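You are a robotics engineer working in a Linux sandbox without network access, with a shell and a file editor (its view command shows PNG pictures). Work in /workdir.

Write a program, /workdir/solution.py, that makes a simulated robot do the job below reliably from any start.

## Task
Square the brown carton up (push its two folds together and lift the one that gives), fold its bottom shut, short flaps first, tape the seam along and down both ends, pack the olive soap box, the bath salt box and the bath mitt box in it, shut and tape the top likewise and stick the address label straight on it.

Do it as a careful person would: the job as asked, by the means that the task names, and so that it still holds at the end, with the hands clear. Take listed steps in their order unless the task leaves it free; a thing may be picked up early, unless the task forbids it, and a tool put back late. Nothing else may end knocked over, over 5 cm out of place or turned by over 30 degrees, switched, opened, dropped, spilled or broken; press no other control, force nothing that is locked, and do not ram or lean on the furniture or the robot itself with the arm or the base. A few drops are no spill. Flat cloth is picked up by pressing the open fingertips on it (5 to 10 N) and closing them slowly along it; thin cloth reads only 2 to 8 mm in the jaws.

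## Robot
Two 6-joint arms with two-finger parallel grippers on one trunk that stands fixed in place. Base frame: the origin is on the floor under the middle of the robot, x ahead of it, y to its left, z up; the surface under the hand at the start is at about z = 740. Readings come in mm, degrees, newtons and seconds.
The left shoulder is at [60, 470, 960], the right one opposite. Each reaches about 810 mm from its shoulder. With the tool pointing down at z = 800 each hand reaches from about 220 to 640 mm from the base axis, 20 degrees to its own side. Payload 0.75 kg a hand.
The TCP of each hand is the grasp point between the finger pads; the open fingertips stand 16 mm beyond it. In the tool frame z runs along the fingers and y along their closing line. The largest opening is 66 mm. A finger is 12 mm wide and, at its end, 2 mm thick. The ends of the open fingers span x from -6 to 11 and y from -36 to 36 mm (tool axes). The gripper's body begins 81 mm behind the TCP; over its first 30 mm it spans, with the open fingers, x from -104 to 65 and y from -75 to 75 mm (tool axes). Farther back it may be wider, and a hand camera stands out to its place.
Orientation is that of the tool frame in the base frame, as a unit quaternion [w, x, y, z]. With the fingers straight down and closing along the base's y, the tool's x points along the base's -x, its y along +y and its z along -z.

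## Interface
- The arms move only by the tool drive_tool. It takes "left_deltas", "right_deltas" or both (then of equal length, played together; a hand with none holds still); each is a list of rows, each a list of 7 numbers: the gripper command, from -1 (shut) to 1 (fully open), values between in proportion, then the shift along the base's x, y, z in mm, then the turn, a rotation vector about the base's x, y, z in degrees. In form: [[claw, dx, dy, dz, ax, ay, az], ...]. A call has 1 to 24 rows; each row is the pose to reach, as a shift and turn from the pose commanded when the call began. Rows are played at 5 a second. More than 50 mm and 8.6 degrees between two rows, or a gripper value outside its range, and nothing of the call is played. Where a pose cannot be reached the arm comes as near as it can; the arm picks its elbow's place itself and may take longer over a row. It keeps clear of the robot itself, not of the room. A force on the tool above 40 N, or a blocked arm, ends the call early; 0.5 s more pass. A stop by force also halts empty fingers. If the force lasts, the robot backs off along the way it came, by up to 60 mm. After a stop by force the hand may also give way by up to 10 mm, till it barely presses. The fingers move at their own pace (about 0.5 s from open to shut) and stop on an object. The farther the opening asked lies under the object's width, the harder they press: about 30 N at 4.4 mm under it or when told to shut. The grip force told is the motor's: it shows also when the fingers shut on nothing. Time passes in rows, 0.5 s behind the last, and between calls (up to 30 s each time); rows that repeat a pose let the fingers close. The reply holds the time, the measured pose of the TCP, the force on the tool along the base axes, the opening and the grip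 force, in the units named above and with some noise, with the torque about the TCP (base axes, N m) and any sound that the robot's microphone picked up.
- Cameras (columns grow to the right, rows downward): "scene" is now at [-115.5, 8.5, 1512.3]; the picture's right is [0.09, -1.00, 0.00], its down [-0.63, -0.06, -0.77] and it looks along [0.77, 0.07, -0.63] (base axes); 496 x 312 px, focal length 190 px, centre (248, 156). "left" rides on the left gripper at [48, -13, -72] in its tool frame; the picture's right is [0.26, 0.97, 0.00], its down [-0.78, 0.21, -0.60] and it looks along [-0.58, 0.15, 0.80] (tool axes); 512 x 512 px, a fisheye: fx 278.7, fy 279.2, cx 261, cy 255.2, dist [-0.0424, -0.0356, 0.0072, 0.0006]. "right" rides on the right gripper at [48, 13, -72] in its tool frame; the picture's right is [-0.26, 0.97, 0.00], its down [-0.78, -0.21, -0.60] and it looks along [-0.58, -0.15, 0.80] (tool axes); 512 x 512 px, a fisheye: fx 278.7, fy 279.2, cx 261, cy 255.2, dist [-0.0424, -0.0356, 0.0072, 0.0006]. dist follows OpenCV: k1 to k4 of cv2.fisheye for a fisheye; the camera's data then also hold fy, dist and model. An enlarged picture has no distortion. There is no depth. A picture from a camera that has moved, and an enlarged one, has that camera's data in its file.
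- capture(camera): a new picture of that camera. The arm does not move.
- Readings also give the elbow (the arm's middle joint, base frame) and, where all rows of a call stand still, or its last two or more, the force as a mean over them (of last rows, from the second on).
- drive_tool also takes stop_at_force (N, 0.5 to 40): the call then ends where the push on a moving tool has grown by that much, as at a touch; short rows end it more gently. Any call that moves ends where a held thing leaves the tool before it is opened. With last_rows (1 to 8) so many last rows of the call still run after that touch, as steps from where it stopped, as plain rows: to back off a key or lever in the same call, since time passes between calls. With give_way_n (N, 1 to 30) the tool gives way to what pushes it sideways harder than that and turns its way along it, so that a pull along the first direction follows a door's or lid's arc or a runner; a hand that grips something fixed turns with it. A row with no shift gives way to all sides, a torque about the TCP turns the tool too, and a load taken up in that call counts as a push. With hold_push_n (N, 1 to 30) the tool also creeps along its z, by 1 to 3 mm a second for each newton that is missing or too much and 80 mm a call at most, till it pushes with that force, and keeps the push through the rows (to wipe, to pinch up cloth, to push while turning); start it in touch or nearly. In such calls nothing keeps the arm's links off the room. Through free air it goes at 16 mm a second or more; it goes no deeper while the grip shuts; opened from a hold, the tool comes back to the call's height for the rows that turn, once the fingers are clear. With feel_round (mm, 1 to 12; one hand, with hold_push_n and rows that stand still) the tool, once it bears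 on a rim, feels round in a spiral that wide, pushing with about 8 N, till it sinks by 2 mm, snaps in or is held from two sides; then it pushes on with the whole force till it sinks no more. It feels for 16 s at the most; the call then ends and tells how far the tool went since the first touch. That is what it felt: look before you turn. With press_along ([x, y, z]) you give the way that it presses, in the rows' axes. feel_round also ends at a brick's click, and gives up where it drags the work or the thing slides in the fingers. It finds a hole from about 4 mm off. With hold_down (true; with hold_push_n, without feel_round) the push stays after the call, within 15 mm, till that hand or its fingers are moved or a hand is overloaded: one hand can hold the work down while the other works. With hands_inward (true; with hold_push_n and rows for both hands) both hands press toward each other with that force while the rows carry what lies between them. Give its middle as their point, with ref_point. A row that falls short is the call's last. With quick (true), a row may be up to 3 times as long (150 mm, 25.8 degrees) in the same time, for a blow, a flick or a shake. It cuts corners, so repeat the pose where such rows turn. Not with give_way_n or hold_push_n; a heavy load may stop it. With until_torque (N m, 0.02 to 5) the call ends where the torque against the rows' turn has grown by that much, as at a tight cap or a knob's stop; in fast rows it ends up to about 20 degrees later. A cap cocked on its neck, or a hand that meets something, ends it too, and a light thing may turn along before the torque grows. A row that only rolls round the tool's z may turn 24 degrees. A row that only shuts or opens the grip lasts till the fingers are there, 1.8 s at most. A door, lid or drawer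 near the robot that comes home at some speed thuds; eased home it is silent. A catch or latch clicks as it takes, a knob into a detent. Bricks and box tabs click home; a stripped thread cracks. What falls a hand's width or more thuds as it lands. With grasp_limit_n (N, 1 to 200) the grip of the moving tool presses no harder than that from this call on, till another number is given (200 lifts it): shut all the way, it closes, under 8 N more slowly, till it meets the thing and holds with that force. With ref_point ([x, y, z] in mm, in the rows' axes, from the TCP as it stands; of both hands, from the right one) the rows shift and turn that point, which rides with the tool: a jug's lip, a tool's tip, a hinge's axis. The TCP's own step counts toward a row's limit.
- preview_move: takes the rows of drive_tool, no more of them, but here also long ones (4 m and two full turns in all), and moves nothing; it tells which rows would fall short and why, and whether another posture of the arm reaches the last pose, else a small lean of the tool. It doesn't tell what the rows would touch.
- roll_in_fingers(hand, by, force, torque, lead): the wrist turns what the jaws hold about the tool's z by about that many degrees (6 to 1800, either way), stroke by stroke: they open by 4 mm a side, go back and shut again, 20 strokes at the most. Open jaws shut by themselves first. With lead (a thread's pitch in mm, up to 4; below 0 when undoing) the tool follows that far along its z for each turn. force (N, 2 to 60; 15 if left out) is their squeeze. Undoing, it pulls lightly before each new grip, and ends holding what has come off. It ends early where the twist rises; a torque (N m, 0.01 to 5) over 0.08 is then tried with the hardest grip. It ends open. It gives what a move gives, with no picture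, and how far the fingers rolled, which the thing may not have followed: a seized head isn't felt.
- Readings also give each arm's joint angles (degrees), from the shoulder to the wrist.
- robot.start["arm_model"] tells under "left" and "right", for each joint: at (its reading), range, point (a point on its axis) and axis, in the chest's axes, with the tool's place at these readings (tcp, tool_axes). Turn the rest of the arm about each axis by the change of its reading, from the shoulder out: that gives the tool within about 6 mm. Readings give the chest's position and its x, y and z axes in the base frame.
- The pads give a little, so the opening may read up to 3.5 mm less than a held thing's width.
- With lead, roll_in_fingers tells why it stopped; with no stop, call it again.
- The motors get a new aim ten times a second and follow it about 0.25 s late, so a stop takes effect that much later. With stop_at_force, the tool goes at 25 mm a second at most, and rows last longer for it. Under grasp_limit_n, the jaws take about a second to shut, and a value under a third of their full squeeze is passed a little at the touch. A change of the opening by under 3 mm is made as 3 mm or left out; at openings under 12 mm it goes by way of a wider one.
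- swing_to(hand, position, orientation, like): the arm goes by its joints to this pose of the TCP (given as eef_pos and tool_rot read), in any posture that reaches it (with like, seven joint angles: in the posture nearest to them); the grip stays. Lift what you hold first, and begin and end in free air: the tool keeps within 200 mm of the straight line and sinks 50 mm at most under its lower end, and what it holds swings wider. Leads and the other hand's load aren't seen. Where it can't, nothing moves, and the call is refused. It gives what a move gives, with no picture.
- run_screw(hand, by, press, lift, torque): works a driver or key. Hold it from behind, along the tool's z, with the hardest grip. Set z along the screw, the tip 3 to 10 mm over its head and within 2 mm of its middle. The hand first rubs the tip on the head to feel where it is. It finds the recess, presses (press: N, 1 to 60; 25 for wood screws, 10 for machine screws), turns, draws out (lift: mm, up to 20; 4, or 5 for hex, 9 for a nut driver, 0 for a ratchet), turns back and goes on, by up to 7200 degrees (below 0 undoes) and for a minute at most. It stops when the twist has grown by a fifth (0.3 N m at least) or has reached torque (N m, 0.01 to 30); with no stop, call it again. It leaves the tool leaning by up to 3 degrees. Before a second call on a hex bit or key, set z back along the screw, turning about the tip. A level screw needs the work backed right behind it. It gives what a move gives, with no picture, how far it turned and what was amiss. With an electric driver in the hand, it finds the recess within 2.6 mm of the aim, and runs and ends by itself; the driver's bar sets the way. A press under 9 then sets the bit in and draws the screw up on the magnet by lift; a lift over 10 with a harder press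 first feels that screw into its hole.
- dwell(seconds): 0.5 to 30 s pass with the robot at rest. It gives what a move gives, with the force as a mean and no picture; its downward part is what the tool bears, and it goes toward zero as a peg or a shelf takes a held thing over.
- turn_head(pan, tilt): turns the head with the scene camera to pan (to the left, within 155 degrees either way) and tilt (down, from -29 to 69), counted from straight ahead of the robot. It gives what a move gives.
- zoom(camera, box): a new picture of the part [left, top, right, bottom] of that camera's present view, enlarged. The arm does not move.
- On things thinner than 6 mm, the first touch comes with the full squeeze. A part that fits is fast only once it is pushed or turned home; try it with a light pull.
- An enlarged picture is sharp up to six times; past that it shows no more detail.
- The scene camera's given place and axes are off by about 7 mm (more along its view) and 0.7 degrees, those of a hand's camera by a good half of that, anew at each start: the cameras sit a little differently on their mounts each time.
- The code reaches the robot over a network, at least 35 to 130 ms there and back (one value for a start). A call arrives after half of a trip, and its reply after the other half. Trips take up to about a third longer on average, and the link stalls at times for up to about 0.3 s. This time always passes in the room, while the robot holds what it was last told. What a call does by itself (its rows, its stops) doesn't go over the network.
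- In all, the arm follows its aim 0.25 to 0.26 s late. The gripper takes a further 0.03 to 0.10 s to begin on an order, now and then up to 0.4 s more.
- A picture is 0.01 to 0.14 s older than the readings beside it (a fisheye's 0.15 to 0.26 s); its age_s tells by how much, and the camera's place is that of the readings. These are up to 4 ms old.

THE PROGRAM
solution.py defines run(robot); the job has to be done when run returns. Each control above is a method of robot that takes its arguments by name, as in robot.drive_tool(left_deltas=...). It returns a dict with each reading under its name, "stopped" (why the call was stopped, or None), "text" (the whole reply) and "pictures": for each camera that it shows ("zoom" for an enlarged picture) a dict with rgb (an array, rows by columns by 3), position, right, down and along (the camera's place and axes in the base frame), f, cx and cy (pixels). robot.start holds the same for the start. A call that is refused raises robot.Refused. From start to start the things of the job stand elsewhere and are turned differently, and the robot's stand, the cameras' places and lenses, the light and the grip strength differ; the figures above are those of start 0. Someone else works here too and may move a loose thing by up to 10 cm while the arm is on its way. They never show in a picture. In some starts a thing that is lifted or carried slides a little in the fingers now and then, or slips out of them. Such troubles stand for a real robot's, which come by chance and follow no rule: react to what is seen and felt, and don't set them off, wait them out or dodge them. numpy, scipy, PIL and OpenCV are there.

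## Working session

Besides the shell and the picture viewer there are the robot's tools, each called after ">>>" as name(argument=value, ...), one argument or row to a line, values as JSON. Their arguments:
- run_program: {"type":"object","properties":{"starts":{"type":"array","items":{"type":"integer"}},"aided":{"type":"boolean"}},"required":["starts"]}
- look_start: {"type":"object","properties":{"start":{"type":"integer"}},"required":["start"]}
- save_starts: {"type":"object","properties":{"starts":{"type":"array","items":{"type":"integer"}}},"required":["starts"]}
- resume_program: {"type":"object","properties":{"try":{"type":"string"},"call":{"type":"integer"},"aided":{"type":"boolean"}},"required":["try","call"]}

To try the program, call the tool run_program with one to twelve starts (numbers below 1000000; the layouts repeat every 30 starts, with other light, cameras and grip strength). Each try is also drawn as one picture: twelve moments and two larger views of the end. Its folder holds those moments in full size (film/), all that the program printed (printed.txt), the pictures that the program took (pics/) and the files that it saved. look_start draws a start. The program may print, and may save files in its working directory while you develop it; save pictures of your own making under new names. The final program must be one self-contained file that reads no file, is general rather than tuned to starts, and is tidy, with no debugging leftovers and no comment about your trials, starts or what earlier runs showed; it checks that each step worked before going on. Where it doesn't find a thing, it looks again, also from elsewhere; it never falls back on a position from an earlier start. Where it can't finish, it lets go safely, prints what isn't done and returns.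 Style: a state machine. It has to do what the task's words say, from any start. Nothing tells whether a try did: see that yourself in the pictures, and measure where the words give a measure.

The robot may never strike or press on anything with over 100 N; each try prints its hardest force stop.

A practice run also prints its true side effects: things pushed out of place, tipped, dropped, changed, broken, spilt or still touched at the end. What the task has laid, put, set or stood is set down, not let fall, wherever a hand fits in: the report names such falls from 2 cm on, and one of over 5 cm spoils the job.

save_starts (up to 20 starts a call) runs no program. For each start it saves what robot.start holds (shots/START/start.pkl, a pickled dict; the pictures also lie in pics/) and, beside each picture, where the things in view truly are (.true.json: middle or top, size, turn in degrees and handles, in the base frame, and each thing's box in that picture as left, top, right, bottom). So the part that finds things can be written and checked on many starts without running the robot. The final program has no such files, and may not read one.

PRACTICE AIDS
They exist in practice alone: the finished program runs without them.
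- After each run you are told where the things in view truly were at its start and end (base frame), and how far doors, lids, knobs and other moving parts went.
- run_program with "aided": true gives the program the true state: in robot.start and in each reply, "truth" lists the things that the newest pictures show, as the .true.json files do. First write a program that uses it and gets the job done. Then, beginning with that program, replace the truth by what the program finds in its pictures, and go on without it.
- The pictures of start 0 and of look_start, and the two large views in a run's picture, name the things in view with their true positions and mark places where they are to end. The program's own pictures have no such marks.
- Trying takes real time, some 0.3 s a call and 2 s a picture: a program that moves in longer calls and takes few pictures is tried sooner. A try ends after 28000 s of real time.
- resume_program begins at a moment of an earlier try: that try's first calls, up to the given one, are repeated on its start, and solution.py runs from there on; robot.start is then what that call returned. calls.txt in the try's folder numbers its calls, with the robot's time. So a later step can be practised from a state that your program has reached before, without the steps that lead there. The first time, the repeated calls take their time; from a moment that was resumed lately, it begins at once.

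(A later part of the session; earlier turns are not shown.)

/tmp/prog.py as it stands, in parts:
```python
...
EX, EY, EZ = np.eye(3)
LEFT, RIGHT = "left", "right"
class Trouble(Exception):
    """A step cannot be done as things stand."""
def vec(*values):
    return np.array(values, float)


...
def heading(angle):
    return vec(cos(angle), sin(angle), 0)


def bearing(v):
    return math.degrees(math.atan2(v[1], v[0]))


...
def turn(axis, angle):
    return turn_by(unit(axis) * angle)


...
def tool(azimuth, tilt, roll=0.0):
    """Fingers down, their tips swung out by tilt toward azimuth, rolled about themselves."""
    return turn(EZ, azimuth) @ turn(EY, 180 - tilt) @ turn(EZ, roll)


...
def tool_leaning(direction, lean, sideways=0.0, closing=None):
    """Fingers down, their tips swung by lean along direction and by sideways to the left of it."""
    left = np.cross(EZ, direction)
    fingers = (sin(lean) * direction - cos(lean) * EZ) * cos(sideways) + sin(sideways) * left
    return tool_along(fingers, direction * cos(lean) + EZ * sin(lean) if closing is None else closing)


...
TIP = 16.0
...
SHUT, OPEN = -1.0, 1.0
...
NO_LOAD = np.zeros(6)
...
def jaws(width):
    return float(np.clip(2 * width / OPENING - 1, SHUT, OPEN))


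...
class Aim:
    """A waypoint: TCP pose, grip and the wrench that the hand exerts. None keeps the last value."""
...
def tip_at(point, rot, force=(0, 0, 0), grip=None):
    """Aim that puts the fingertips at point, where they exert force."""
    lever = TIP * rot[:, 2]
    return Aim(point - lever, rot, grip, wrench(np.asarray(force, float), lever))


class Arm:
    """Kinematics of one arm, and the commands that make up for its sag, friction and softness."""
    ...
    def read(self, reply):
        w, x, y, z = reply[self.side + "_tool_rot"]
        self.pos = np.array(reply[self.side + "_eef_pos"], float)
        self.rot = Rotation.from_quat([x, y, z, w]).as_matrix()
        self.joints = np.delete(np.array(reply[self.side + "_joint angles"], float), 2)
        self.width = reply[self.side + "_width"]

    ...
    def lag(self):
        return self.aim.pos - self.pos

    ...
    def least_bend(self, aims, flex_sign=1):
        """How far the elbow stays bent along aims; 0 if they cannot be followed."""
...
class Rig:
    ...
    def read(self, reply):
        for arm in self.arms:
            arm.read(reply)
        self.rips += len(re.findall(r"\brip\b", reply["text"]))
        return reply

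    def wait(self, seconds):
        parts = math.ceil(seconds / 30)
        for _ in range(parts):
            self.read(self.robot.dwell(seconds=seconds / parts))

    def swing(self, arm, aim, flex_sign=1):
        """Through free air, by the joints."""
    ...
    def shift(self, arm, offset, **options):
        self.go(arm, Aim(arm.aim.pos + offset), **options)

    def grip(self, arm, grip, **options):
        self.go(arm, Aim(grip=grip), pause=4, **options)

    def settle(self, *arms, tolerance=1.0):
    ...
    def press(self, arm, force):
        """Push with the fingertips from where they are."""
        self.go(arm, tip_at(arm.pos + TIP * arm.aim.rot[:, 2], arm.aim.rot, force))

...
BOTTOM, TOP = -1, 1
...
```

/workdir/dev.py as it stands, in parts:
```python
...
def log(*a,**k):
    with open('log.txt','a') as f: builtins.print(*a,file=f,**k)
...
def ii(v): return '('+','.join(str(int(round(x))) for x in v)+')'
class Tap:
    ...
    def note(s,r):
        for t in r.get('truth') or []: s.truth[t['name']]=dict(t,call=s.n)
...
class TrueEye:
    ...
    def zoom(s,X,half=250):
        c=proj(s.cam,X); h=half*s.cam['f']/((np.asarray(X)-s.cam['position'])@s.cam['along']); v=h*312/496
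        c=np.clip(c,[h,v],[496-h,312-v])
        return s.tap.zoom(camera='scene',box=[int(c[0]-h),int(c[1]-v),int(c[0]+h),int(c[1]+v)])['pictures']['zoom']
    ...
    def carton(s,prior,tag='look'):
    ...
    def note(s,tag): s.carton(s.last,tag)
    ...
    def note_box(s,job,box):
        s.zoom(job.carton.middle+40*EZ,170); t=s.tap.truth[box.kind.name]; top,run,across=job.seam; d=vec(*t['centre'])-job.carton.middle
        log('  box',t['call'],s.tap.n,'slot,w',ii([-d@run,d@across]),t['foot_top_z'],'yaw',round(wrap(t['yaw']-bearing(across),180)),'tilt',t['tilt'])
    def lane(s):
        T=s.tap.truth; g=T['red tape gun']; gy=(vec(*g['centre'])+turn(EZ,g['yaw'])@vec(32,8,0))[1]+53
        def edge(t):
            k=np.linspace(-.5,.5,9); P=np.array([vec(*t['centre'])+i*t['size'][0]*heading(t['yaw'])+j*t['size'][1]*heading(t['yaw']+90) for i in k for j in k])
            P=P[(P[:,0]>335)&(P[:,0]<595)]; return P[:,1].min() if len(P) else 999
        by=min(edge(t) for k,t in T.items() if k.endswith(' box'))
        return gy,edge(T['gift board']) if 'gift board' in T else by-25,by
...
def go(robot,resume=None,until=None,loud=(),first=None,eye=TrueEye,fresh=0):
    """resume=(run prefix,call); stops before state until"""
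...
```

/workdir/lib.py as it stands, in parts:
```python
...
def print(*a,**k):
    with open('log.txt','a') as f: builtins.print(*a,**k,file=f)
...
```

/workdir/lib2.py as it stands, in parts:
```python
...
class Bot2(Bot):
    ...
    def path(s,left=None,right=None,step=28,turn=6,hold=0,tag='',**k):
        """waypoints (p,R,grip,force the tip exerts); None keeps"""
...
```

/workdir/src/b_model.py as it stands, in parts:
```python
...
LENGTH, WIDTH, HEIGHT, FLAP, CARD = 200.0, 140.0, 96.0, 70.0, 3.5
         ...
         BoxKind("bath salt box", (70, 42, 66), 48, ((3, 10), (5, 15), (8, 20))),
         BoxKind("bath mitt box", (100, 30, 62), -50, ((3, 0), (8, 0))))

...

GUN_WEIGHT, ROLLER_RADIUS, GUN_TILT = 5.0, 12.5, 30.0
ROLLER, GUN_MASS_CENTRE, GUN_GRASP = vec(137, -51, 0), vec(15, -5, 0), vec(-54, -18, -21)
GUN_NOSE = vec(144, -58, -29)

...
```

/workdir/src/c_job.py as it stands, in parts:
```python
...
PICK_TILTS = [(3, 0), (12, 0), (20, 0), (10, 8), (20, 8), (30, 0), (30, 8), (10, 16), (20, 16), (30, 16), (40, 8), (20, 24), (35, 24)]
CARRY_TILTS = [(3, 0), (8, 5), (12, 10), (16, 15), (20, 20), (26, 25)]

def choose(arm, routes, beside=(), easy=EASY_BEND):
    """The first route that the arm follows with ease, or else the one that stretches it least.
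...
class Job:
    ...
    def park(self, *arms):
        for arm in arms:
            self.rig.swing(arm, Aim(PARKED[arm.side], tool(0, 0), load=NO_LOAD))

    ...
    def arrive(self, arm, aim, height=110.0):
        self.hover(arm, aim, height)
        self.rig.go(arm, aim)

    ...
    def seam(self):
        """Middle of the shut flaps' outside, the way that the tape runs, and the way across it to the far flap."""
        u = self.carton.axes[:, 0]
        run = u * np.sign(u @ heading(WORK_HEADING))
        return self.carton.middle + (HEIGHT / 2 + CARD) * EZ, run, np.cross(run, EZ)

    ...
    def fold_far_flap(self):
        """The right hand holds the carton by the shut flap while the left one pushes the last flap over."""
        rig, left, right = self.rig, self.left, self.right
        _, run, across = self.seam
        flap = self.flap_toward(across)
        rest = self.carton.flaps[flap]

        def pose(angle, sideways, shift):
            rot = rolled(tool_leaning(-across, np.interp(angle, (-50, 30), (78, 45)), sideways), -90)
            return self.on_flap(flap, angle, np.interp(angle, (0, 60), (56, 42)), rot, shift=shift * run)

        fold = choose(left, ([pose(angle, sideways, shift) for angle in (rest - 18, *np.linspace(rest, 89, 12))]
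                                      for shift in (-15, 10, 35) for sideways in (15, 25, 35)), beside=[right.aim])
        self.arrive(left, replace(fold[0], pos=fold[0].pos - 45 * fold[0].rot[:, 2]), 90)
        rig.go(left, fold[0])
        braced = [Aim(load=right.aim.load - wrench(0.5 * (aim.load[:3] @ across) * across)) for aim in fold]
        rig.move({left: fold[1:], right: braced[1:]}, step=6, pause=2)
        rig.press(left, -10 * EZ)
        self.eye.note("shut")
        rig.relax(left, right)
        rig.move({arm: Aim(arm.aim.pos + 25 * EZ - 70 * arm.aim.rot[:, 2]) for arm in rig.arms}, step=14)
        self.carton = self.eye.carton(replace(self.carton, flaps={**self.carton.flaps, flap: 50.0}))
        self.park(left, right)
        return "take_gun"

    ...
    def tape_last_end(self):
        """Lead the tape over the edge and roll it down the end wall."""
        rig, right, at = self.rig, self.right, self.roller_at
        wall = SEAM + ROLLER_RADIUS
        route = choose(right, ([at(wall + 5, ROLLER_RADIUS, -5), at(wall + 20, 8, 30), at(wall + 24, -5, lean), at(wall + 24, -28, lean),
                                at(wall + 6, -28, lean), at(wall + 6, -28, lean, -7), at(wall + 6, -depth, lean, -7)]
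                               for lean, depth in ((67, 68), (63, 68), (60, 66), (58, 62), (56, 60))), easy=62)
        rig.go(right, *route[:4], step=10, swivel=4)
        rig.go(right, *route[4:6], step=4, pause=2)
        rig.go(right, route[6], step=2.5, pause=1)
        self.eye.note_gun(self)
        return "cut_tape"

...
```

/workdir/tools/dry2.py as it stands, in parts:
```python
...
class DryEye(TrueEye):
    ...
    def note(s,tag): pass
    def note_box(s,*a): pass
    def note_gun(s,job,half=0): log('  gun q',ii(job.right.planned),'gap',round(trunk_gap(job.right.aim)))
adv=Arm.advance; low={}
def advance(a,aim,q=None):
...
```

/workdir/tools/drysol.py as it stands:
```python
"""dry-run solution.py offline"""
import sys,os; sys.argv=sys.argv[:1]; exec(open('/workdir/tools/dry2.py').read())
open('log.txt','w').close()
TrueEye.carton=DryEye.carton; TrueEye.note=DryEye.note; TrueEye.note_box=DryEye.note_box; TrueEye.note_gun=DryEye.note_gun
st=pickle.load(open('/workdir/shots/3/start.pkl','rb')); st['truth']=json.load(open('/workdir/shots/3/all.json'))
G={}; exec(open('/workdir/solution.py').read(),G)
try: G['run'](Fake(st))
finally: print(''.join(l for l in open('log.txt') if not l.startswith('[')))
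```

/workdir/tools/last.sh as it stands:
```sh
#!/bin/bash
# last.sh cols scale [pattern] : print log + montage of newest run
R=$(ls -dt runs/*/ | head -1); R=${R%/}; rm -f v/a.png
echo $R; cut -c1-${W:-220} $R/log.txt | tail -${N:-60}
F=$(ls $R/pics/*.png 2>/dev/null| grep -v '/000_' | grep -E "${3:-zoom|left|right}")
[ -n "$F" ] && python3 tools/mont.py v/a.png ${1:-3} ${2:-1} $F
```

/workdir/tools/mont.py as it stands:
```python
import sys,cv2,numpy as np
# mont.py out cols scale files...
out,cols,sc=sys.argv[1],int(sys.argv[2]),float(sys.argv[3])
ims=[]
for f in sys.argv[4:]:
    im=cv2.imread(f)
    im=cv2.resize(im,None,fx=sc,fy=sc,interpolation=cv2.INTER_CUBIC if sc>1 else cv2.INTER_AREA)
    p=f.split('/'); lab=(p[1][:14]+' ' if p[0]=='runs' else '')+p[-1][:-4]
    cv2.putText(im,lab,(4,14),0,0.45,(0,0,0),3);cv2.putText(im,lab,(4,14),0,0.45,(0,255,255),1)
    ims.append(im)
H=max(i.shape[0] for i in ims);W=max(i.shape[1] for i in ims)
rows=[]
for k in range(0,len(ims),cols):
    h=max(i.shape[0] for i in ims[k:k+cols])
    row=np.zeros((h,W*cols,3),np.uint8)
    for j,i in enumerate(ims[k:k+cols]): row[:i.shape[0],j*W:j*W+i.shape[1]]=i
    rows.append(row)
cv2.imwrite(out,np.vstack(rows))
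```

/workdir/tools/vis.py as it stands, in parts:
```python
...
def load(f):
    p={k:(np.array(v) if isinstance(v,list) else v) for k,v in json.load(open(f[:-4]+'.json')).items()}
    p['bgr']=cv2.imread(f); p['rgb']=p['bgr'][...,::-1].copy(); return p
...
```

View /workdir/v/a.png

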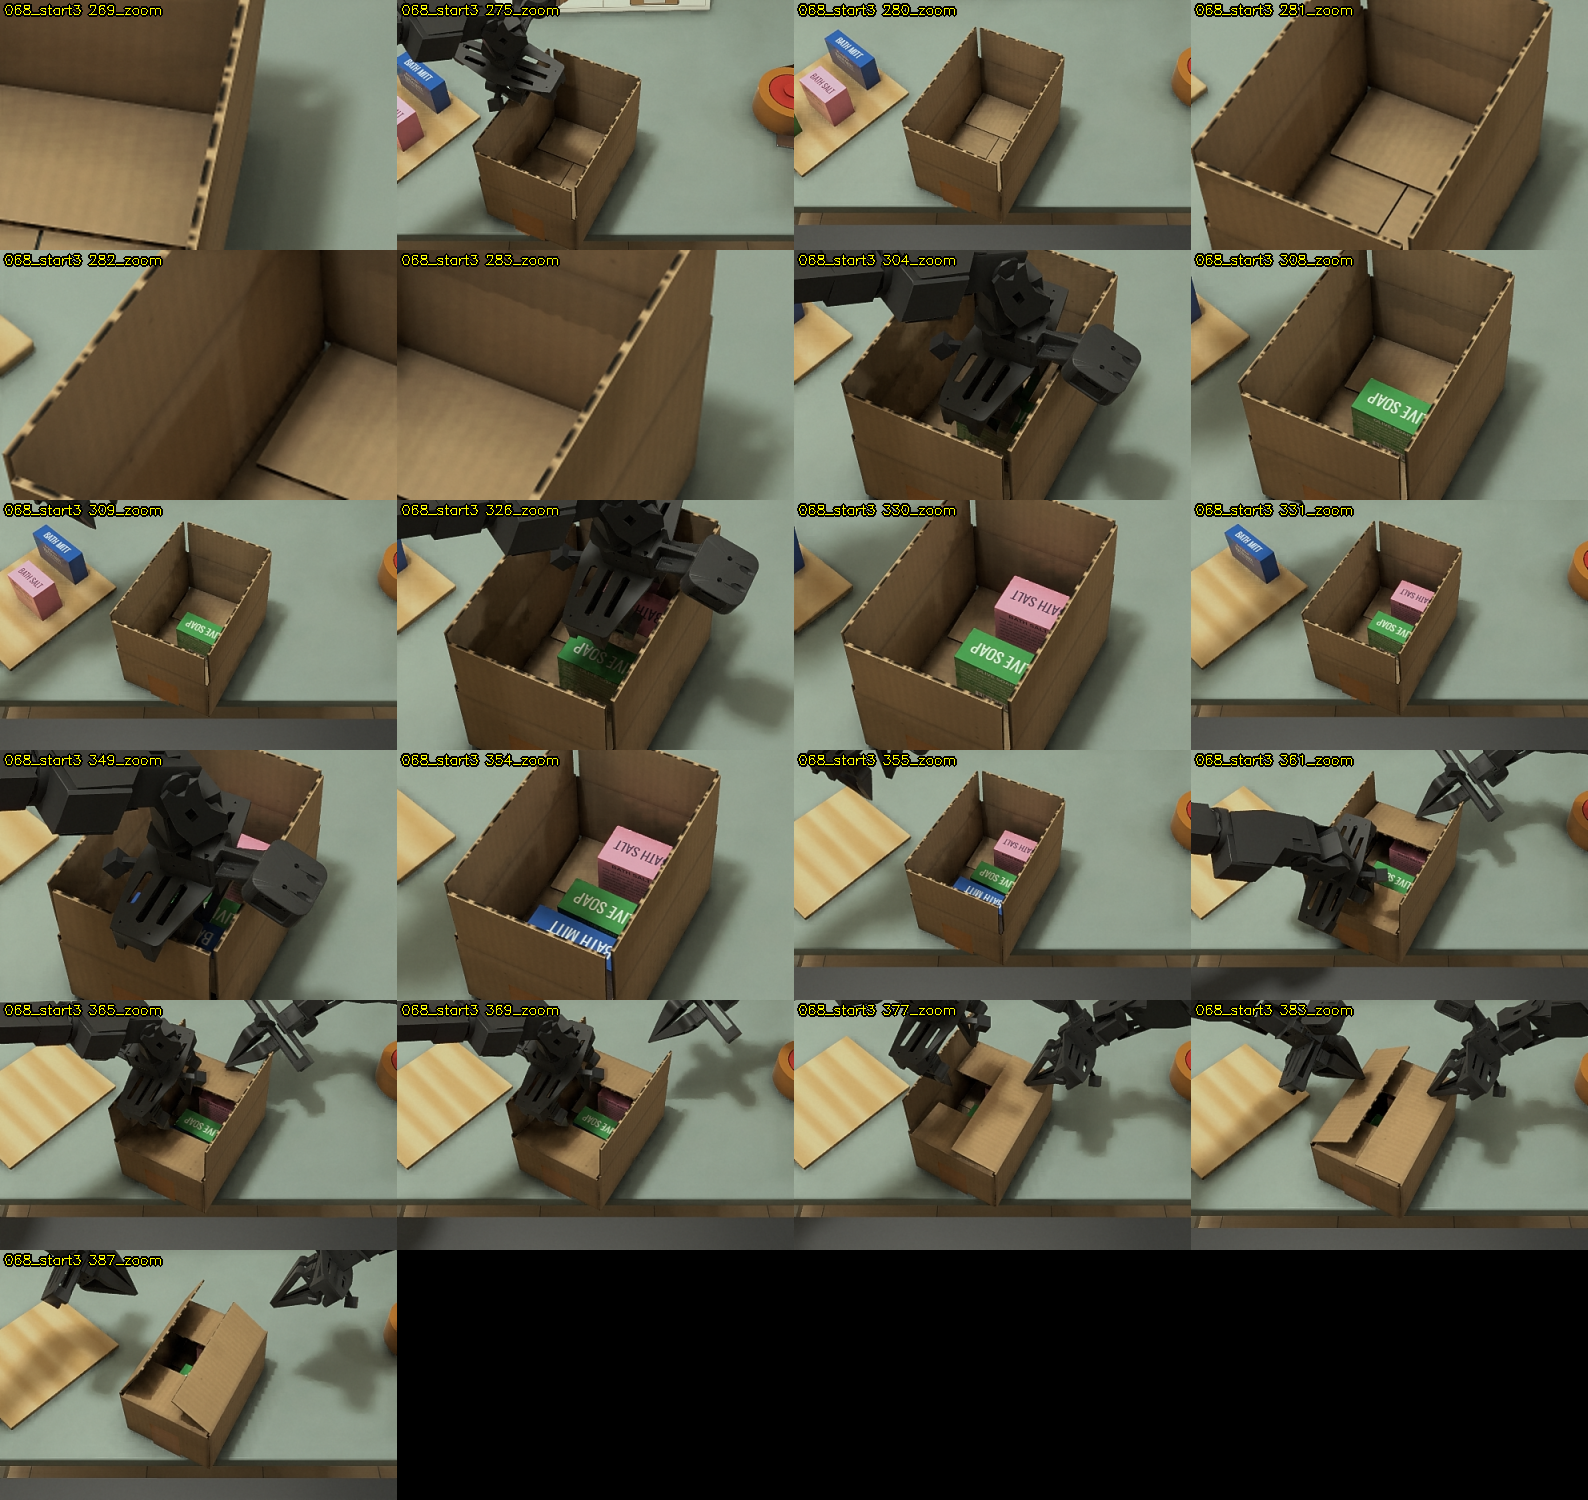

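```bash
cd /workdir
python3 - <<'E'
p='src/c_job.py'; s=open(p).read()
s=s.replace('''        rig.press(left, -10 * EZ)
        self.eye.note("shut")
''','''        for force in (11, 15, 19):
            rig.go(left, tip_at(fold[-1].pos + TIP * fold[-1].rot[:, 2], fold[-1].rot, -force * EZ), pause=2)
            if left.lag[2] > -5:
                break
        self.eye.note("shut")
        rig.wait(8)
''')
open(p,'w').write(s)
p='src/b_model.py'; s=open(p).read()
s=s.replace("-50, ((3, 0), (8, 0)))","-50, ((3, -10), (3, -5), (3, 0), (8, 0)))")
open(p,'w').write(s)
E
cat > solution.py <<'E'
import sys; sys.path.insert(0,'/workdir')
from dev import *
def run(robot):
    s=go(robot,resume=('068',323),until='take_label',loud=('fold_far_flap','tape_first_end','tape_last_end'))
    s.eye.zoom(s.carton.middle,170)
    t=s.eye.tap.truth['address label']; c=vec(*t['centre']); s.eye.zoom(c,110)
    f=heading(t['yaw'])
    for az,tilt,off in ((t['yaw']+90,35,-130*heading(t['yaw']+90)+110*EZ),(t['yaw']+90,0,vec(0,0,130))):
        s.rig.swing(s.right,tip_at(c+off,tool(az,tilt,180),grip=OPEN)); s.rig.grip(s.right,OPEN); s.eye.tap.capture(camera='right')
    log(s.eye.tap.truth['address label'],s.eye.tap.truth.get('label feeder'))
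E
python3 tools/drysol.py
```

```text
== fold_far_flap @323
== take_gun @333
  gun q (36,23,75,43,31,-57) gap 346
== hold_flaps @340
== tape_first_end @343
  gun q (41,21,85,60,31,-55) gap 294
== tape_seam @351
  gun q (59,15,93,36,15,-28) gap 232
== tape_last_end @358
  gun q (101,50,70,-90,61,54) gap 8
!! tape_last_end r65
== cut_tape @362
== return_gun @365
== take_label @376
{'name': 'address label', 'centre': [475.0, -552.0, 815.0], 'size': [60.0, 90.0, 0.0], 'yaw': -69.0, 'tilt': 0, 'foot_top_z': [814.0, 816.0], 'call': 323} {'name': 'label feeder', 'centre': [511.0, -538.0, 777.0], 'size': [120.0, 118.0, 75.0], 'yaw': -69.0, 'tilt': 0, 'foot_top_z': [740.0, 815.0], 'call': 235}
```

>>> resume_program(
  try="068_start3",
  call=323,
  aided=true,
)

```text
start 3: the program ran to its end; ended at 728 s after 74 calls; force stops 0; side effects: none; picture: runs/069_start3/film.png
truly, at the start (base frame, mm): olive soap box middle [395.0, 375.0, 776.0], turned -132.0 degrees; brown carton inside top [439.0, 23.0, 813.0], turned -89.0 degrees; bath salt box middle [426.0, 293.0, 781.0], turned -132.0 degrees; bath mitt box middle [507.0, 267.0, 779.0], turned -132.0 degrees; address label middle [475.0, -552.0, 815.0], turned -69.0 degrees; brown carton back bottom flap middle [400.0, -118.0, 751.0], turned to 0.0 degrees (shut 90.0, open 0.0); brown carton back wall middle [484.0, -116.0, 751.0], turned to 178.0 degrees (shut 90.0, open 0.0); brown carton front bottom flap middle [397.0, 22.0, 742.0], turned to 0.0 degrees (shut 90.0, open 0.0); brown carton left bottom flap middle [400.0, 52.0, 748.0], turned to 0.0 degrees (shut 90.0, open 0.0); brown carton left wall middle [480.0, 54.0, 748.0], turned to 2.0 degrees (shut 90.0, open 0.0);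 brown carton back top flap middle [568.0, -114.0, 751.0], turned to 0.0 degrees (shut 90.0, open 0.0); red tape gun middle [432.0, -338.0, 769.0], turned -8.0 degrees; gift board middle [439.0, 308.0, 744.0], turned -132.0 degrees; brown carton front top flap middle [565.0, 26.0, 742.0], turned to 0.0 degrees (shut 90.0, open 0.0); brown carton left top flap middle [560.0, 56.0, 748.0], turned to 0.0 degrees (shut 90.0, open 0.0)
truly, at the end (base frame, mm): brown carton middle [324.0, -34.0, 790.0], turned 155.0 degrees; olive soap box middle [346.0, 19.0, 771.0], turned 62.0 degrees; brown carton inside top [355.0, 31.0, 748.0], turned 155.0 degrees; bath salt box middle [404.0, -8.0, 780.0], turned 60.0 degrees; bath mitt box middle [310.0, 35.0, 778.0], turned 59.0 degrees; address label middle [475.0, -552.0, 815.0], turned -69.0 degrees; label feeder middle [511.0, -538.0, 777.0], turned -69.0 degrees; red tape gun middle [440.0, -355.0, 769.0], turned -13.0 degrees
truly, parts that move: brown carton back bottom flap turns from 90 (shut) to 0 (open) degrees: 0 at the start, 0 to 90.3 on the way, 90 at the end; brown carton back wall turns from 90 (shut) to 0 (open) degrees: 178 at the start, 87.3 to 178 on the way, 87.4 at the end; brown carton front bottom flap turns from 90 (shut) to 0 (open) degrees: 0 at the start, 0 to 90.2 on the way, 90 at the end; brown carton left bottom flap turns from 90 (shut) to 0 (open) degrees: 0 at the start, 0 to 89.9 on the way, 89.7 at the end; brown carton left wall turns from 90 (shut) to 0 (open) degrees: 2 at the start, 2 to 92.7 on the way, 92.6 at the end; brown carton back top flap turns from 90 (shut) to 0 (open) degrees: 0 at the start, -0.4 to 90.3 on the way, 90.3 at the end; brown carton front top flap turns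 from 90 (shut) to 0 (open) degrees: 0 at the start, -1.3 to 90.3 on the way, 90.3 at the end; brown carton left top flap turns from 90 (shut) to 0 (open) degrees: 0 at the start, -1.3 to 90 on the way, 90 at the end
```

```bash
cd /workdir && W=200 N=60 tools/last.sh 4 0.8 'zoom|right' | grep -v swing
```

```text
runs/069_start3
== fold_far_flap @323
[325] drive L p(431,164,917) e[0.9 0.1 2. ] F(2,0,3) w0.0 
[326] drive L p(422,124,897) e[-0.4 -0.2  0.1] F(-7,3,2) w0.0 
[327] drive L p(406,73,864) e[14.8 12.5  4.7] F(1,6,14) w0.0 R p(385,-39,854) e[ -2.7  -5.1 -12.8] F(6,8,12) w0.0 
[328] drive L p(405,73,862) e[13.6 12.   2.3] F(0,2,16) w0.0 
  shut[329] mid(359,30,790) u154 uz=-0 vz=90 th=93 B(90,90,90,90) T(90,90,68,90) err 2 n11
[330] dwell 
[331] drive L p(404,69,865) e[12.4  8.3  5.4] F(4,1,-2) w0.0 R p(389,-36,866) e[ 0.9 -1.7 -0.4] F(2,1,-4) w0.0 
[332] drive L p(396,111,932) e[ 0.1 -1.  -0.2] F(8,-5,-4) w0.0 R p(388,-84,937) e[-0.8 -0.3 -3.1] F(6,6,-3) w0.0 
  look[333] mid(358,30,790) u155 uz=-0 vz=90 th=93 B(90,90,90,90) T(53,89,47,88) err 2 n11
== take_gun @335
  roller u,w,z (-55,2,30) lean 5  gun[343] true-believed in gun axes(-5,2,-1) yaw 15.0 tilt 92 w21.7 q(36,23,76,46,32,-60) []
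== hold_flaps @343
  look[348] mid(358,30,790) u154 uz=-0 vz=90 th=93 B(90,90,90,90) T(88,90,90,90) err 2 n10
== tape_first_end @348
[349] drive R p(516,-36,994) e[1.3 0.7 6.1] F(0,-1,-1) w21.7 
[350] drive R p(515,-37,988) e[ 0.5 -0.4  0.1] F(2,0,0) w21.7 
[351] drive R p(475,-12,982) e[-12.4  11.8  -6. ] F(10,4,-5) w23.8 heard: rip
[352] drive R p(474,-13,991) e[-13.1  10.9  -7.3] F(6,0,-11) w23.9 heard: snap, rip
[353] drive R p(474,-12,1000) e[-12.8  11.5  -7.5] F(7,1,-11) w23.9 heard: rip
[354] drive R p(475,-12,1012) e[-12.7  11.5  -6.4] F(6,0,-11) w23.9 
[355] drive R p(474,-12,1021) e[-13.6  11.4  -6.9] F(7,1,-11) w23.9 heard: rip
[356] drive R p(474,-11,1030) e[-13.2  12.4  -8.2] F(7,1,-11) w23.9 
[357] drive R p(450,-6,1032) e[-4.5  1.5 -6.8] F(10,8,0) w21.7 heard: rip, rip
  roller u,w,z (90,-3,6) lean -15  gun[358] true-believed in gun axes(-5,1,-2) yaw 149.0 tilt 92 w21.7 q(41,21,86,62,32,-58) []
== tape_seam @358
[364] drive R p(364,33,1038) e[ 27.9 -15.6  -7.5] F(7,8,2) w21.7 heard: rip, rip, rip, rip
[365] drive R p(324,52,1035) e[-11.9   3.6 -10.3] F(4,7,-4) w21.7 heard: rip
  roller u,w,z (211,-8,2) lean -10  gun[366] true-believed in gun axes(-2,2,0) yaw 154.0 tilt 90 w21.7 q(60,14,95,41,15,-35) []
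== tape_last_end @366
[367] drive R p(142,140,1009) e[ 46.5 -23.8  64.5] F(2,-10,-4) w21.7 
[368] drive R p(93,164,945) e[-1.8  0.3  1.1] F(0,0,0) w21.7 
[369] drive R p(130,153,941) e[19.  -2.9 -3.3] F(-2,-4,-4) w25.8 heard: rip, snap, rip
[370] drive R p(130,155,916) e[19.2 -1.3  9.6] F(-5,-4,6) w26.0 heard: rip
  roller u,w,z (197,6,-42) lean 65  gun[371] true-believed in gun axes(9,-10,8) yaw -33.0 tilt 93 w26.0 q(100,47,75,-94,60,52) []
== cut_tape @371
[372] drive R p(223,102,1070) e[-18.9   8.8 -31.4] F(0,3,-10) w22.0 heard: snap
== return_gun @374
  look[389] mid(358,29,790) u154 uz=-0 vz=90 th=93 B(90,90,90,90) T(90,90,90,90) err 0 n1
== take_label @389
{'name': 'address label', 'centre': [475.0, -552.0, 815.0], 'size': [60.0, 90.0, 0.0], 'yaw': -69.0, 'tilt': 0, 'foot_top_z': [814.0, 816.0], 'call': 397} {'name': 'label feeder', 'centre': [511.0, -5
```

View /workdir/v/a.png

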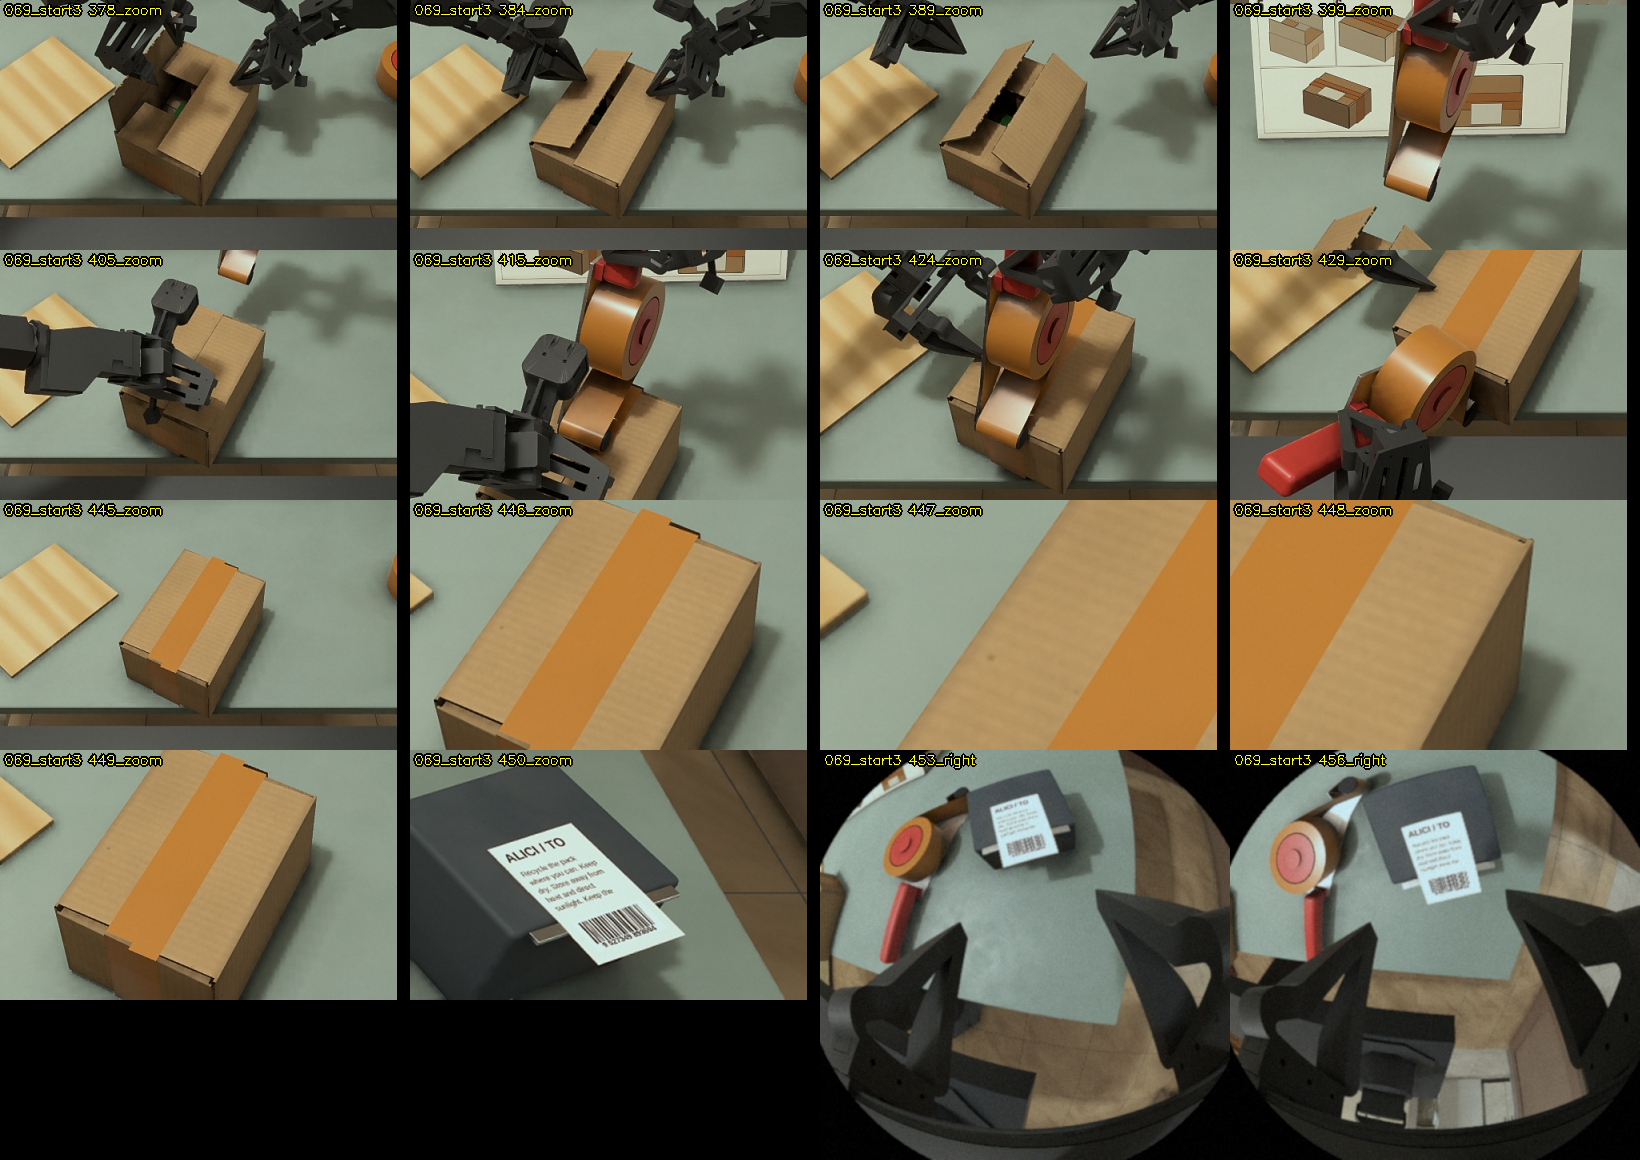

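```bash
cd /workdir && python3 - <<'E'
import cv2,numpy as np,glob
a=cv2.imread('runs/069_start3/pics/449_zoom.png'); b=cv2.imread('runs/069_start3/pics/445_zoom.png')
A=cv2.resize(a[190:312,60:260],None,fx=4,fy=4,interpolation=cv2.INTER_CUBIC); B=cv2.resize(b[170:292,130:330],None,fx=4,fy=4,interpolation=cv2.INTER_CUBIC)
B=np.clip(B*1.8,0,255).astype(np.uint8);A=np.clip(A*1.3,0,255).astype(np.uint8)
cv2.imwrite('v/a.png',np.hstack([A,B]))
E
grep -n -E 'snap|rip' runs/06[56]*/log.txt | cut -c1-150; ls runs/069*/film; ls start0/pics; ls runs/*/pics/*zoom.png | head -3
```

```text
runs/066_start3/log.txt:6:[160] drive R p(493,-78,1063) e[-10.8  13.8  -0.9] F(6,0,-11) w23.9 heard: rip
runs/066_start3/log.txt:7:[161] drive R p(492,-78,1074) e[-11.5  13.7   0. ] F(6,1,-9) w24.1 heard: rip
runs/066_start3/log.txt:9:[163] drive R p(491,-77,1094) e[-12.5  14.9  -0.4] F(7,-1,-10) w24.2 heard: rip
runs/066_start3/log.txt:11:[165] drive R p(469,-73,1102) e[-2.1  1.7 -2. ] F(11,6,1) w21.7 heard: rip, rip
runs/066_start3/log.txt:14:[172] drive R p(385,-28,1108) e[ 29.6 -15.3  -2.8] F(8,8,2) w21.7 heard: rip, rip, rip
runs/066_start3/log.txt:15:[173] drive R p(347,-8,1106) e[-8.3  3.9 -4.6] F(4,6,-1) w21.7 heard: rip
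runs/066_start3/log.txt:20:[177] drive R p(144,111,995) e[20.6 -1.4  3.7] F(-5,11,-5) w25.3 heard: rip
runs/066_start3/log.txt:27:[184] drive R p(265,37,1167) e[ 0.7 -0.  -0.5] F(2,3,-8) w21.8 heard: snap
00_409s.png
01_431s.png
02_454s.png
03_481s.png
04_508s.png
05_535s.png
06_563s.png
07_602s.png
08_634s.png
09_669s.png
10_706s.png
11_728s.png
000_left.json
000_left.png
000_right.json
000_right.png
000_scene.json
000_scene.png
runs/003_start3/pics/006_zoom.png
runs/003_start3/pics/007_zoom.png
runs/003_start3/pics/008_zoom.png
```

View /workdir/v/a.png

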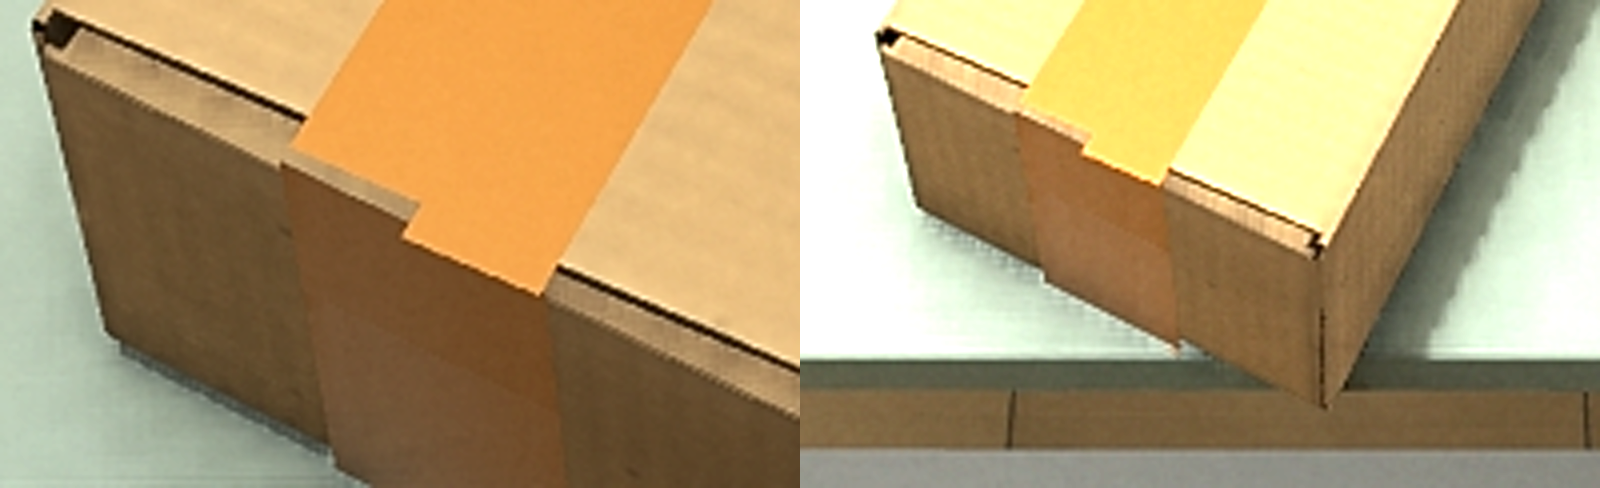

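```bash
cd /workdir
cat > /tmp/lab.py <<'E'
import sys,json; sys.path.insert(0,'/workdir')
import os; os.chdir('/tmp')
from dev import *
a=Arm(RIGHT); a.aim=Aim(np.zeros(3),np.eye(3),0,NO_LOAD)
for n in range(30):
    T={t['name']:t for t in json.load(open(f'/workdir/shots/{n}/all.json'))}
    l=T['address label']; c=vec(*l['centre']); d=heading(l['yaw']+90); o=[]
    for aside in (0,25):
      for pitch in (20,30,40,50):
        s=''
        for roll in (90,-90):
            rot=tool(bearing(d)+aside,90-pitch,roll); p=c-31*d
            r=[tip_at(p-35*rot[:,2],rot),tip_at(p,rot),tip_at(p-30*d+40*EZ,rot)]
            s+=''.join(ch if a.least_bend(r,sg)>45 else '.' for sg,ch in((1,'+'),(-1,'-')))
        o.append(s)
      o.append('|')
    print(n,ii(c),round(bearing(d)),*o)
for x,y,h in ((355,25,152),(385,45,153),(410,20,150)):
  run=heading(h); across=np.cross(run,EZ); top=vec(x,y,843)
  for sgn in (-1,1):
   for aside in (0,25):
    o=[]
    for pitch in (20,30,40,50):
      for roll in (90,-90):
        d=sgn*run; rot=tool(bearing(d)-sgn*aside,90-pitch,roll); p=top-37*across-31*d-25*run+6*EZ
        r=[tip_at(p+50*EZ,rot),tip_at(p,rot),tip_at(p-25*rot[:,2],rot)]
        o.append('/'.join(f'{a.least_bend(r,sg):.0f}' for sg in(1,-1)))
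      o.append('|')
    print(x,y,h,sgn,aside,*o)
E
python3 /tmp/lab.py
```

```text
0 (409,-316,815) -27 +-+- +-+- +-+- +-+- | .... +-+- +-+- +-+- |
1 (478,-431,815) -9 +-+- +-+- +-+- +-+- | +-+- +-+- +-+- +-+- |
2 (467,-453,815) 13 +-+- +-+- +-+- +-+- | +-+- +-+- +-+- +-+- |
3 (475,-552,815) 21 +-+- +-+- +-+- +-+- | +-+- +-+- +-+- +-+- |
4 (424,-371,815) 7 +-+- +-+- +-+- +-+- | +-+- +-+- +-+- +-+- |
5 (405,-412,815) 7 .... .-.- .-.- .... | +-+- +-+- +-+- +-+- |
6 (432,-455,815) 0 .-.- .-.- .-.- .... | +-+- +-+- +-+- +-+- |
7 (435,-373,815) -1 +-+- +-+- +-+- +-+- | +-+- +-+- +-+- +-+- |
8 (525,-557,815) 20 +-+- +-+- +-+- +-+- | +-+- +-+- +-+- +-+- |
9 (462,-558,815) 23 +-+- +-+- +-+- +-+- | +-+- +-+- +-+- +-+- |
10 (432,-325,815) 9 +-+- +-+- +-+- +-+- | +-+- +-+- +-+- +-+- |
11 (454,-458,815) 7 +-+- +-+- +-+- .... | +-+- +-+- +-+- +-+- |
12 (405,-483,815) 23 +-+- +-+- +-+- +-+- | +-+- +-+- +-+- +-+- |
13 (424,-429,815) 3 +-+- +-+- +-+- .... | +-+- +-+- +-+- +-+- |
14 (406,-430,815) 12 .... +-+- +-+- +-+- | +-+- +-+- +-+- +-+- |
15 (373,-499,815) 16 .... .... +-+- +-+- | +-.. +-+- +-+- +-+- |
16 (439,-510,815) -28 +-+- +-+- +-+- +-+- | .-.- .-.- .-.- .... |
17 (466,-434,815) 12 +-+- +-+- +-+- +-+- | +-+- +-+- +-+- +-+- |
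18 (424,-397,815) 28 +-+- +-+- +-+- +-+- | +-+- +-+- +-+- +-+- |
19 (473,-387,815) -6 +-+- +-+- +-+- +-+- | +-+- +-+- +-+- .... |
20 (429,-452,815) -30 +-+- +-+- +-+- +-+- | +-+- +-+- +-+- +-+- |
21 (383,-322,815) 0 .... .... +-+- +-+- | .... .-.- .-.- .... |
22 (365,-369,815) -5 .... .... .... +-+- | .... .... .-.- .... |
23 (428,-436,815) 14 +-+- +-+- +-+- +-+- | +-+- +-+- +-+- +-+- |
24 (517,-326,815) -19 +-+- +-+- +-+- +-+- | +-+- +-+- +-+- .-+. |
25 (522,-546,815) 2 +-+- +-+- +-+- +-+- | +-+- +-+- +-+- +-+- |
26 (474,-440,815) 6 .-.- .-.- .-.- .... | +-+- +-+- +-+- +-+- |
27 (506,-309,815) -12 +-+- +-+- +-+- +-+- | +-+- +-+- +-+- .-+. |
28 (443,-411,815) 1 +-+- +-+- +-+- +-+- | +-+- +-+- +-+- +-+- |
29 (449,-388,815) 10 .-.- .-.- .-.- .... | +-+- +-+- +-+- +-+- |
355 25 152 -1 0 47/47 47/47 | 51/51 51/51 | 54/54 54/54 | 56/56 56/56 |
355 25 152 -1 25 0/0 0/0 | 85/85 85/85 | 83/83 83/83 | 0/79 79/0 |
355 25 152 1 0 0/0 0/0 | 0/0 0/0 | 0/0 0/0 | 34/34 34/34 |
355 25 152 1 25 69/69 69/69 | 70/70 70/70 | 69/69 69/69 | 68/68 68/68 |
385 45 153 -1 0 0/0 0/0 | 37/37 37/37 | 40/40 40/40 | 41/41 41/41 |
385 45 153 -1 25 79/79 79/79 | 78/78 78/78 | 75/75 75/75 | 0/71 71/0 |
385 45 153 1 0 0/0 0/0 | 0/0 0/0 | 0/0 0/0 | 0/0 0/0 |
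385 45 153 1 25 51/51 51/51 | 52/52 52/52 | 51/51 51/51 | 49/0 0/49 |
410 20 150 -1 0 38/38 38/38 | 42/42 42/42 | 45/45 45/45 | 46/46 46/46 |
410 20 150 -1 25 81/81 81/81 | 80/80 80/80 | 77/77 77/77 | 0/73 73/0 |
410 20 150 1 0 0/0 0/0 | 0/0 0/0 | 0/0 0/0 | 0/0 0/0 |
410 20 150 1 25 53/53 53/53 | 55/55 55/55 | 54/54 54/54 | 52/0 0/52 |
```

```bash
cd /workdir && python3 - <<'E'
p='src/c_job.py'; s=open(p).read()
s=s.replace("np.interp(angle, (0, 60), (56, 42)), rot, shift=shift * run)","np.interp(angle, (0, 60), (60, 52)), rot, shift=shift * run)")
s=s.replace('''at(wall + 24, -28, lean),
                                at(wall + 6, -28, lean), at(wall + 6, -28, lean, -7), at(wall + 6, -depth, lean, -7)]
                               for lean, depth in ((67, 68), (63, 68), (60, 66), (58, 62), (56, 60))), easy=62)''','''at(wall + 24, -24, lean),
                                at(wall + 6, -24, lean), at(wall + 6, -24, lean, -7), at(wall + 6, -52, lean, -7)]
                               for lean in (67, 64, 61, 58)), easy=58)''')
s+='''
    # ------------------------------------------------------------ labelling

    def label_place(self):
        """Where the label belongs: on the near flap, along the seam."""
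        top, run, across = self.seam
        return Label(top - (WIDTH / 4 + 1) * across - 10 * run, -run)

    def take_label(self):
        """Pinch the end that stands out from the feeder and draw the label off."""
        rig, right = self.rig, self.right
        label, place = self.eye.label(), self.label_place()

        def route(grasp):
            pinch = label.pinched(grasp)
            back = pinch.pos - 38 * label.along
            return [Aim(back + 8 * EZ, pinch.rot, jaws(22), NO_LOAD), Aim(pinch.pos), Aim(back - 45 * label.along + 12 * EZ),
                    Aim(back - 25 * label.along + 110 * EZ)]

        for grasp, sign in ((g, s) for g in LABEL_GRASPS for s in (1, -1)):
            laid = place.pinched(grasp)
            if min(right.least_bend(route(grasp), sign), right.least_bend([replace(laid, pos=laid.pos + 90 * EZ), laid], sign)) > 50:
                break
        else:
            raise Trouble("the label is out of reach")
        before, pinch, off, high = route(grasp)
        print(grasp, sign)
        rig.swing(right, replace(before, pos=before.pos + 70 * EZ), sign)
        rig.go(right, before)
        rig.settle(right, tolerance=1.5)
        rig.go(right, pinch, step=8)
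        rig.settle(right, tolerance=1.5)
        self.eye.note_label(self)
        rig.grip(right, SHUT)
        self.eye.note_label(self)
        rig.go(right, off, step=6)
        self.eye.note_label(self)
        rig.go(right, high, step=16)
        self.eye.note_label(self)
        self.label_grasp, self.label_sign = grasp, sign
        return "lay_label"

    def lay_label(self):
        rig, left, right = self.rig, self.left, self.right
        top, run, across = self.seam
        place = self.label_place()
        laid = place.pinched(self.label_grasp)
        rig.swing(right, replace(laid, pos=laid.pos + 90 * EZ), self.label_sign)
        rig.settle(right, tolerance=1.5)
        self.eye.note_label(self)
        rig.go(right, Aim(laid.pos + 45 * EZ + 8 * place.along), step=8)
        self.eye.note_label(self)
        rig.go(right, Aim(laid.pos + 25 * EZ + 3 * place.along), Aim(laid.pos + 6 * EZ), step=4)
        self.eye.note_label(self)
        return "press_label"

    def press_label(self):
        """The left hand pins the far end while the right one lets go; then it presses the label on all over."""
        rig, left, right = self.rig, self.left, self.right
        top, run, across = self.seam
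        place = self.label_place()
        spot = place.middle + 28 * place.along
        above, on = choose(left, ([tip_at(spot + 40 * EZ, rot, grip=jaws(24)), tip_at(spot + 2 * EZ, rot, -6 * EZ)]
                                  for lean in (45, 35, 52) for sideways in (0, -10, 10, -20)
                                  for rot in [tool_leaning(-across, lean, sideways, closing=run)]), beside=[right.aim])
        self.arrive(left, above, 50)
        rig.go(left, on, step=6, pause=1)
        self.eye.note_label(self)
        rig.grip(right, jaws(10))
        rig.shift(right, -35 * place.along, step=4)
        self.eye.note_label(self)
        rig.shift(right, 70 * EZ)
        self.park(right)
        rig.go(left, replace(above, load=NO_LOAD))
        self.park(left)
        self.eye.note_label(self)
        return None
'''
s=s.replace("CARRY_TILTS =","LABEL_GRASPS = [(pitch, aside, roll) for pitch in (25, 33, 42, 50) for aside in (18, 25, 10, 32) for roll in (90, -90)]\nCARRY_TILTS =")
open(p,'w').write(s)
p='src/b_model.py'; s=open(p).read()
s=s.replace('''

GUN_WEIGHT''','''

LABEL_LENGTH, LABEL_WIDTH, LABEL_PINCH = 90.0, 60.0, 13.0


@dataclass
class Label:
    """Along points from the end that is pinched to the other one."""
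    middle: np.ndarray
    along: np.ndarray

    def pinched(self, grasp):
        pitch, aside, roll = grasp
        rot = tool(bearing(self.along), 90 - pitch, roll)
        return tip_at(self.middle - (LABEL_LENGTH / 2 - LABEL_PINCH) * self.along, turn(rot[:, 1] * np.sign(rot[2, 1]), aside) @ rot)


GUN_WEIGHT''',1)
open(p,'w').write(s)
p='dev.py'; s=open(p).read()
s=s.replace("    def lane(s):",'''    def label(s):
        t=s.tap.truth['address label']; return Label(vec(*t['centre']),heading(t['yaw']+90))
    def note_label(s,job):
        a=job.right; s.zoom(a.tip+30*a.rot[:,2] if a.pos[1]>-600 or a.pos[2]<1000 else job.carton.middle+50*EZ,120); s.tap.capture(camera='right'); t=s.tap.truth['address label']
        log('  label',t['call'],s.tap.n,t['centre'],'yaw',t['yaw'],'tilt',t['tilt'],t['foot_top_z'],'tip',ii(a.tip),'w',a.width)
    def lane(s):''')
open(p,'w').write(s)
p='tools/dry2.py'; s=open(p).read()
s=s.replace("    def note_box(s,*a): pass\n","    def note_box(s,*a): pass\n    def note_label(s,*a): pass\n")
open(p,'w').write(s)
E
cat > solution.py <<'E'
import sys; sys.path.insert(0,'/workdir')
from dev import *
def run(robot):
    s=go(robot,resume=('069',389),loud='all')
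E
python3 tools/drysol.py | grep -v '  label'
```

```text
== take_label @389
(25, 10, 90) 1
== lay_label @403
== press_label @412
!! press_label gap-15
== None @427
```

```bash
cd /workdir && python3 - <<'E'
p='src/c_job.py'; s=open(p).read()
s=s.replace("* across - 10 * run, -run)","* across - 25 * run, -run)")
s=s.replace("[replace(laid, pos=laid.pos + 90 * EZ), laid], sign)","[replace(laid, pos=laid.pos + 90 * EZ), laid, Aim(laid.pos - 25 * place.along + 8 * EZ)], sign)")
s=s.replace("rig.shift(right, -35 * place.along, step=4)","rig.shift(right, -25 * place.along + 3 * EZ, step=3)")
open(p,'w').write(s)
E
python3 tools/drysol.py | grep -v '  label'
```

```text
== take_label @389
(33, 18, 90) 1
== lay_label @403
== press_label @412
== None @427
```

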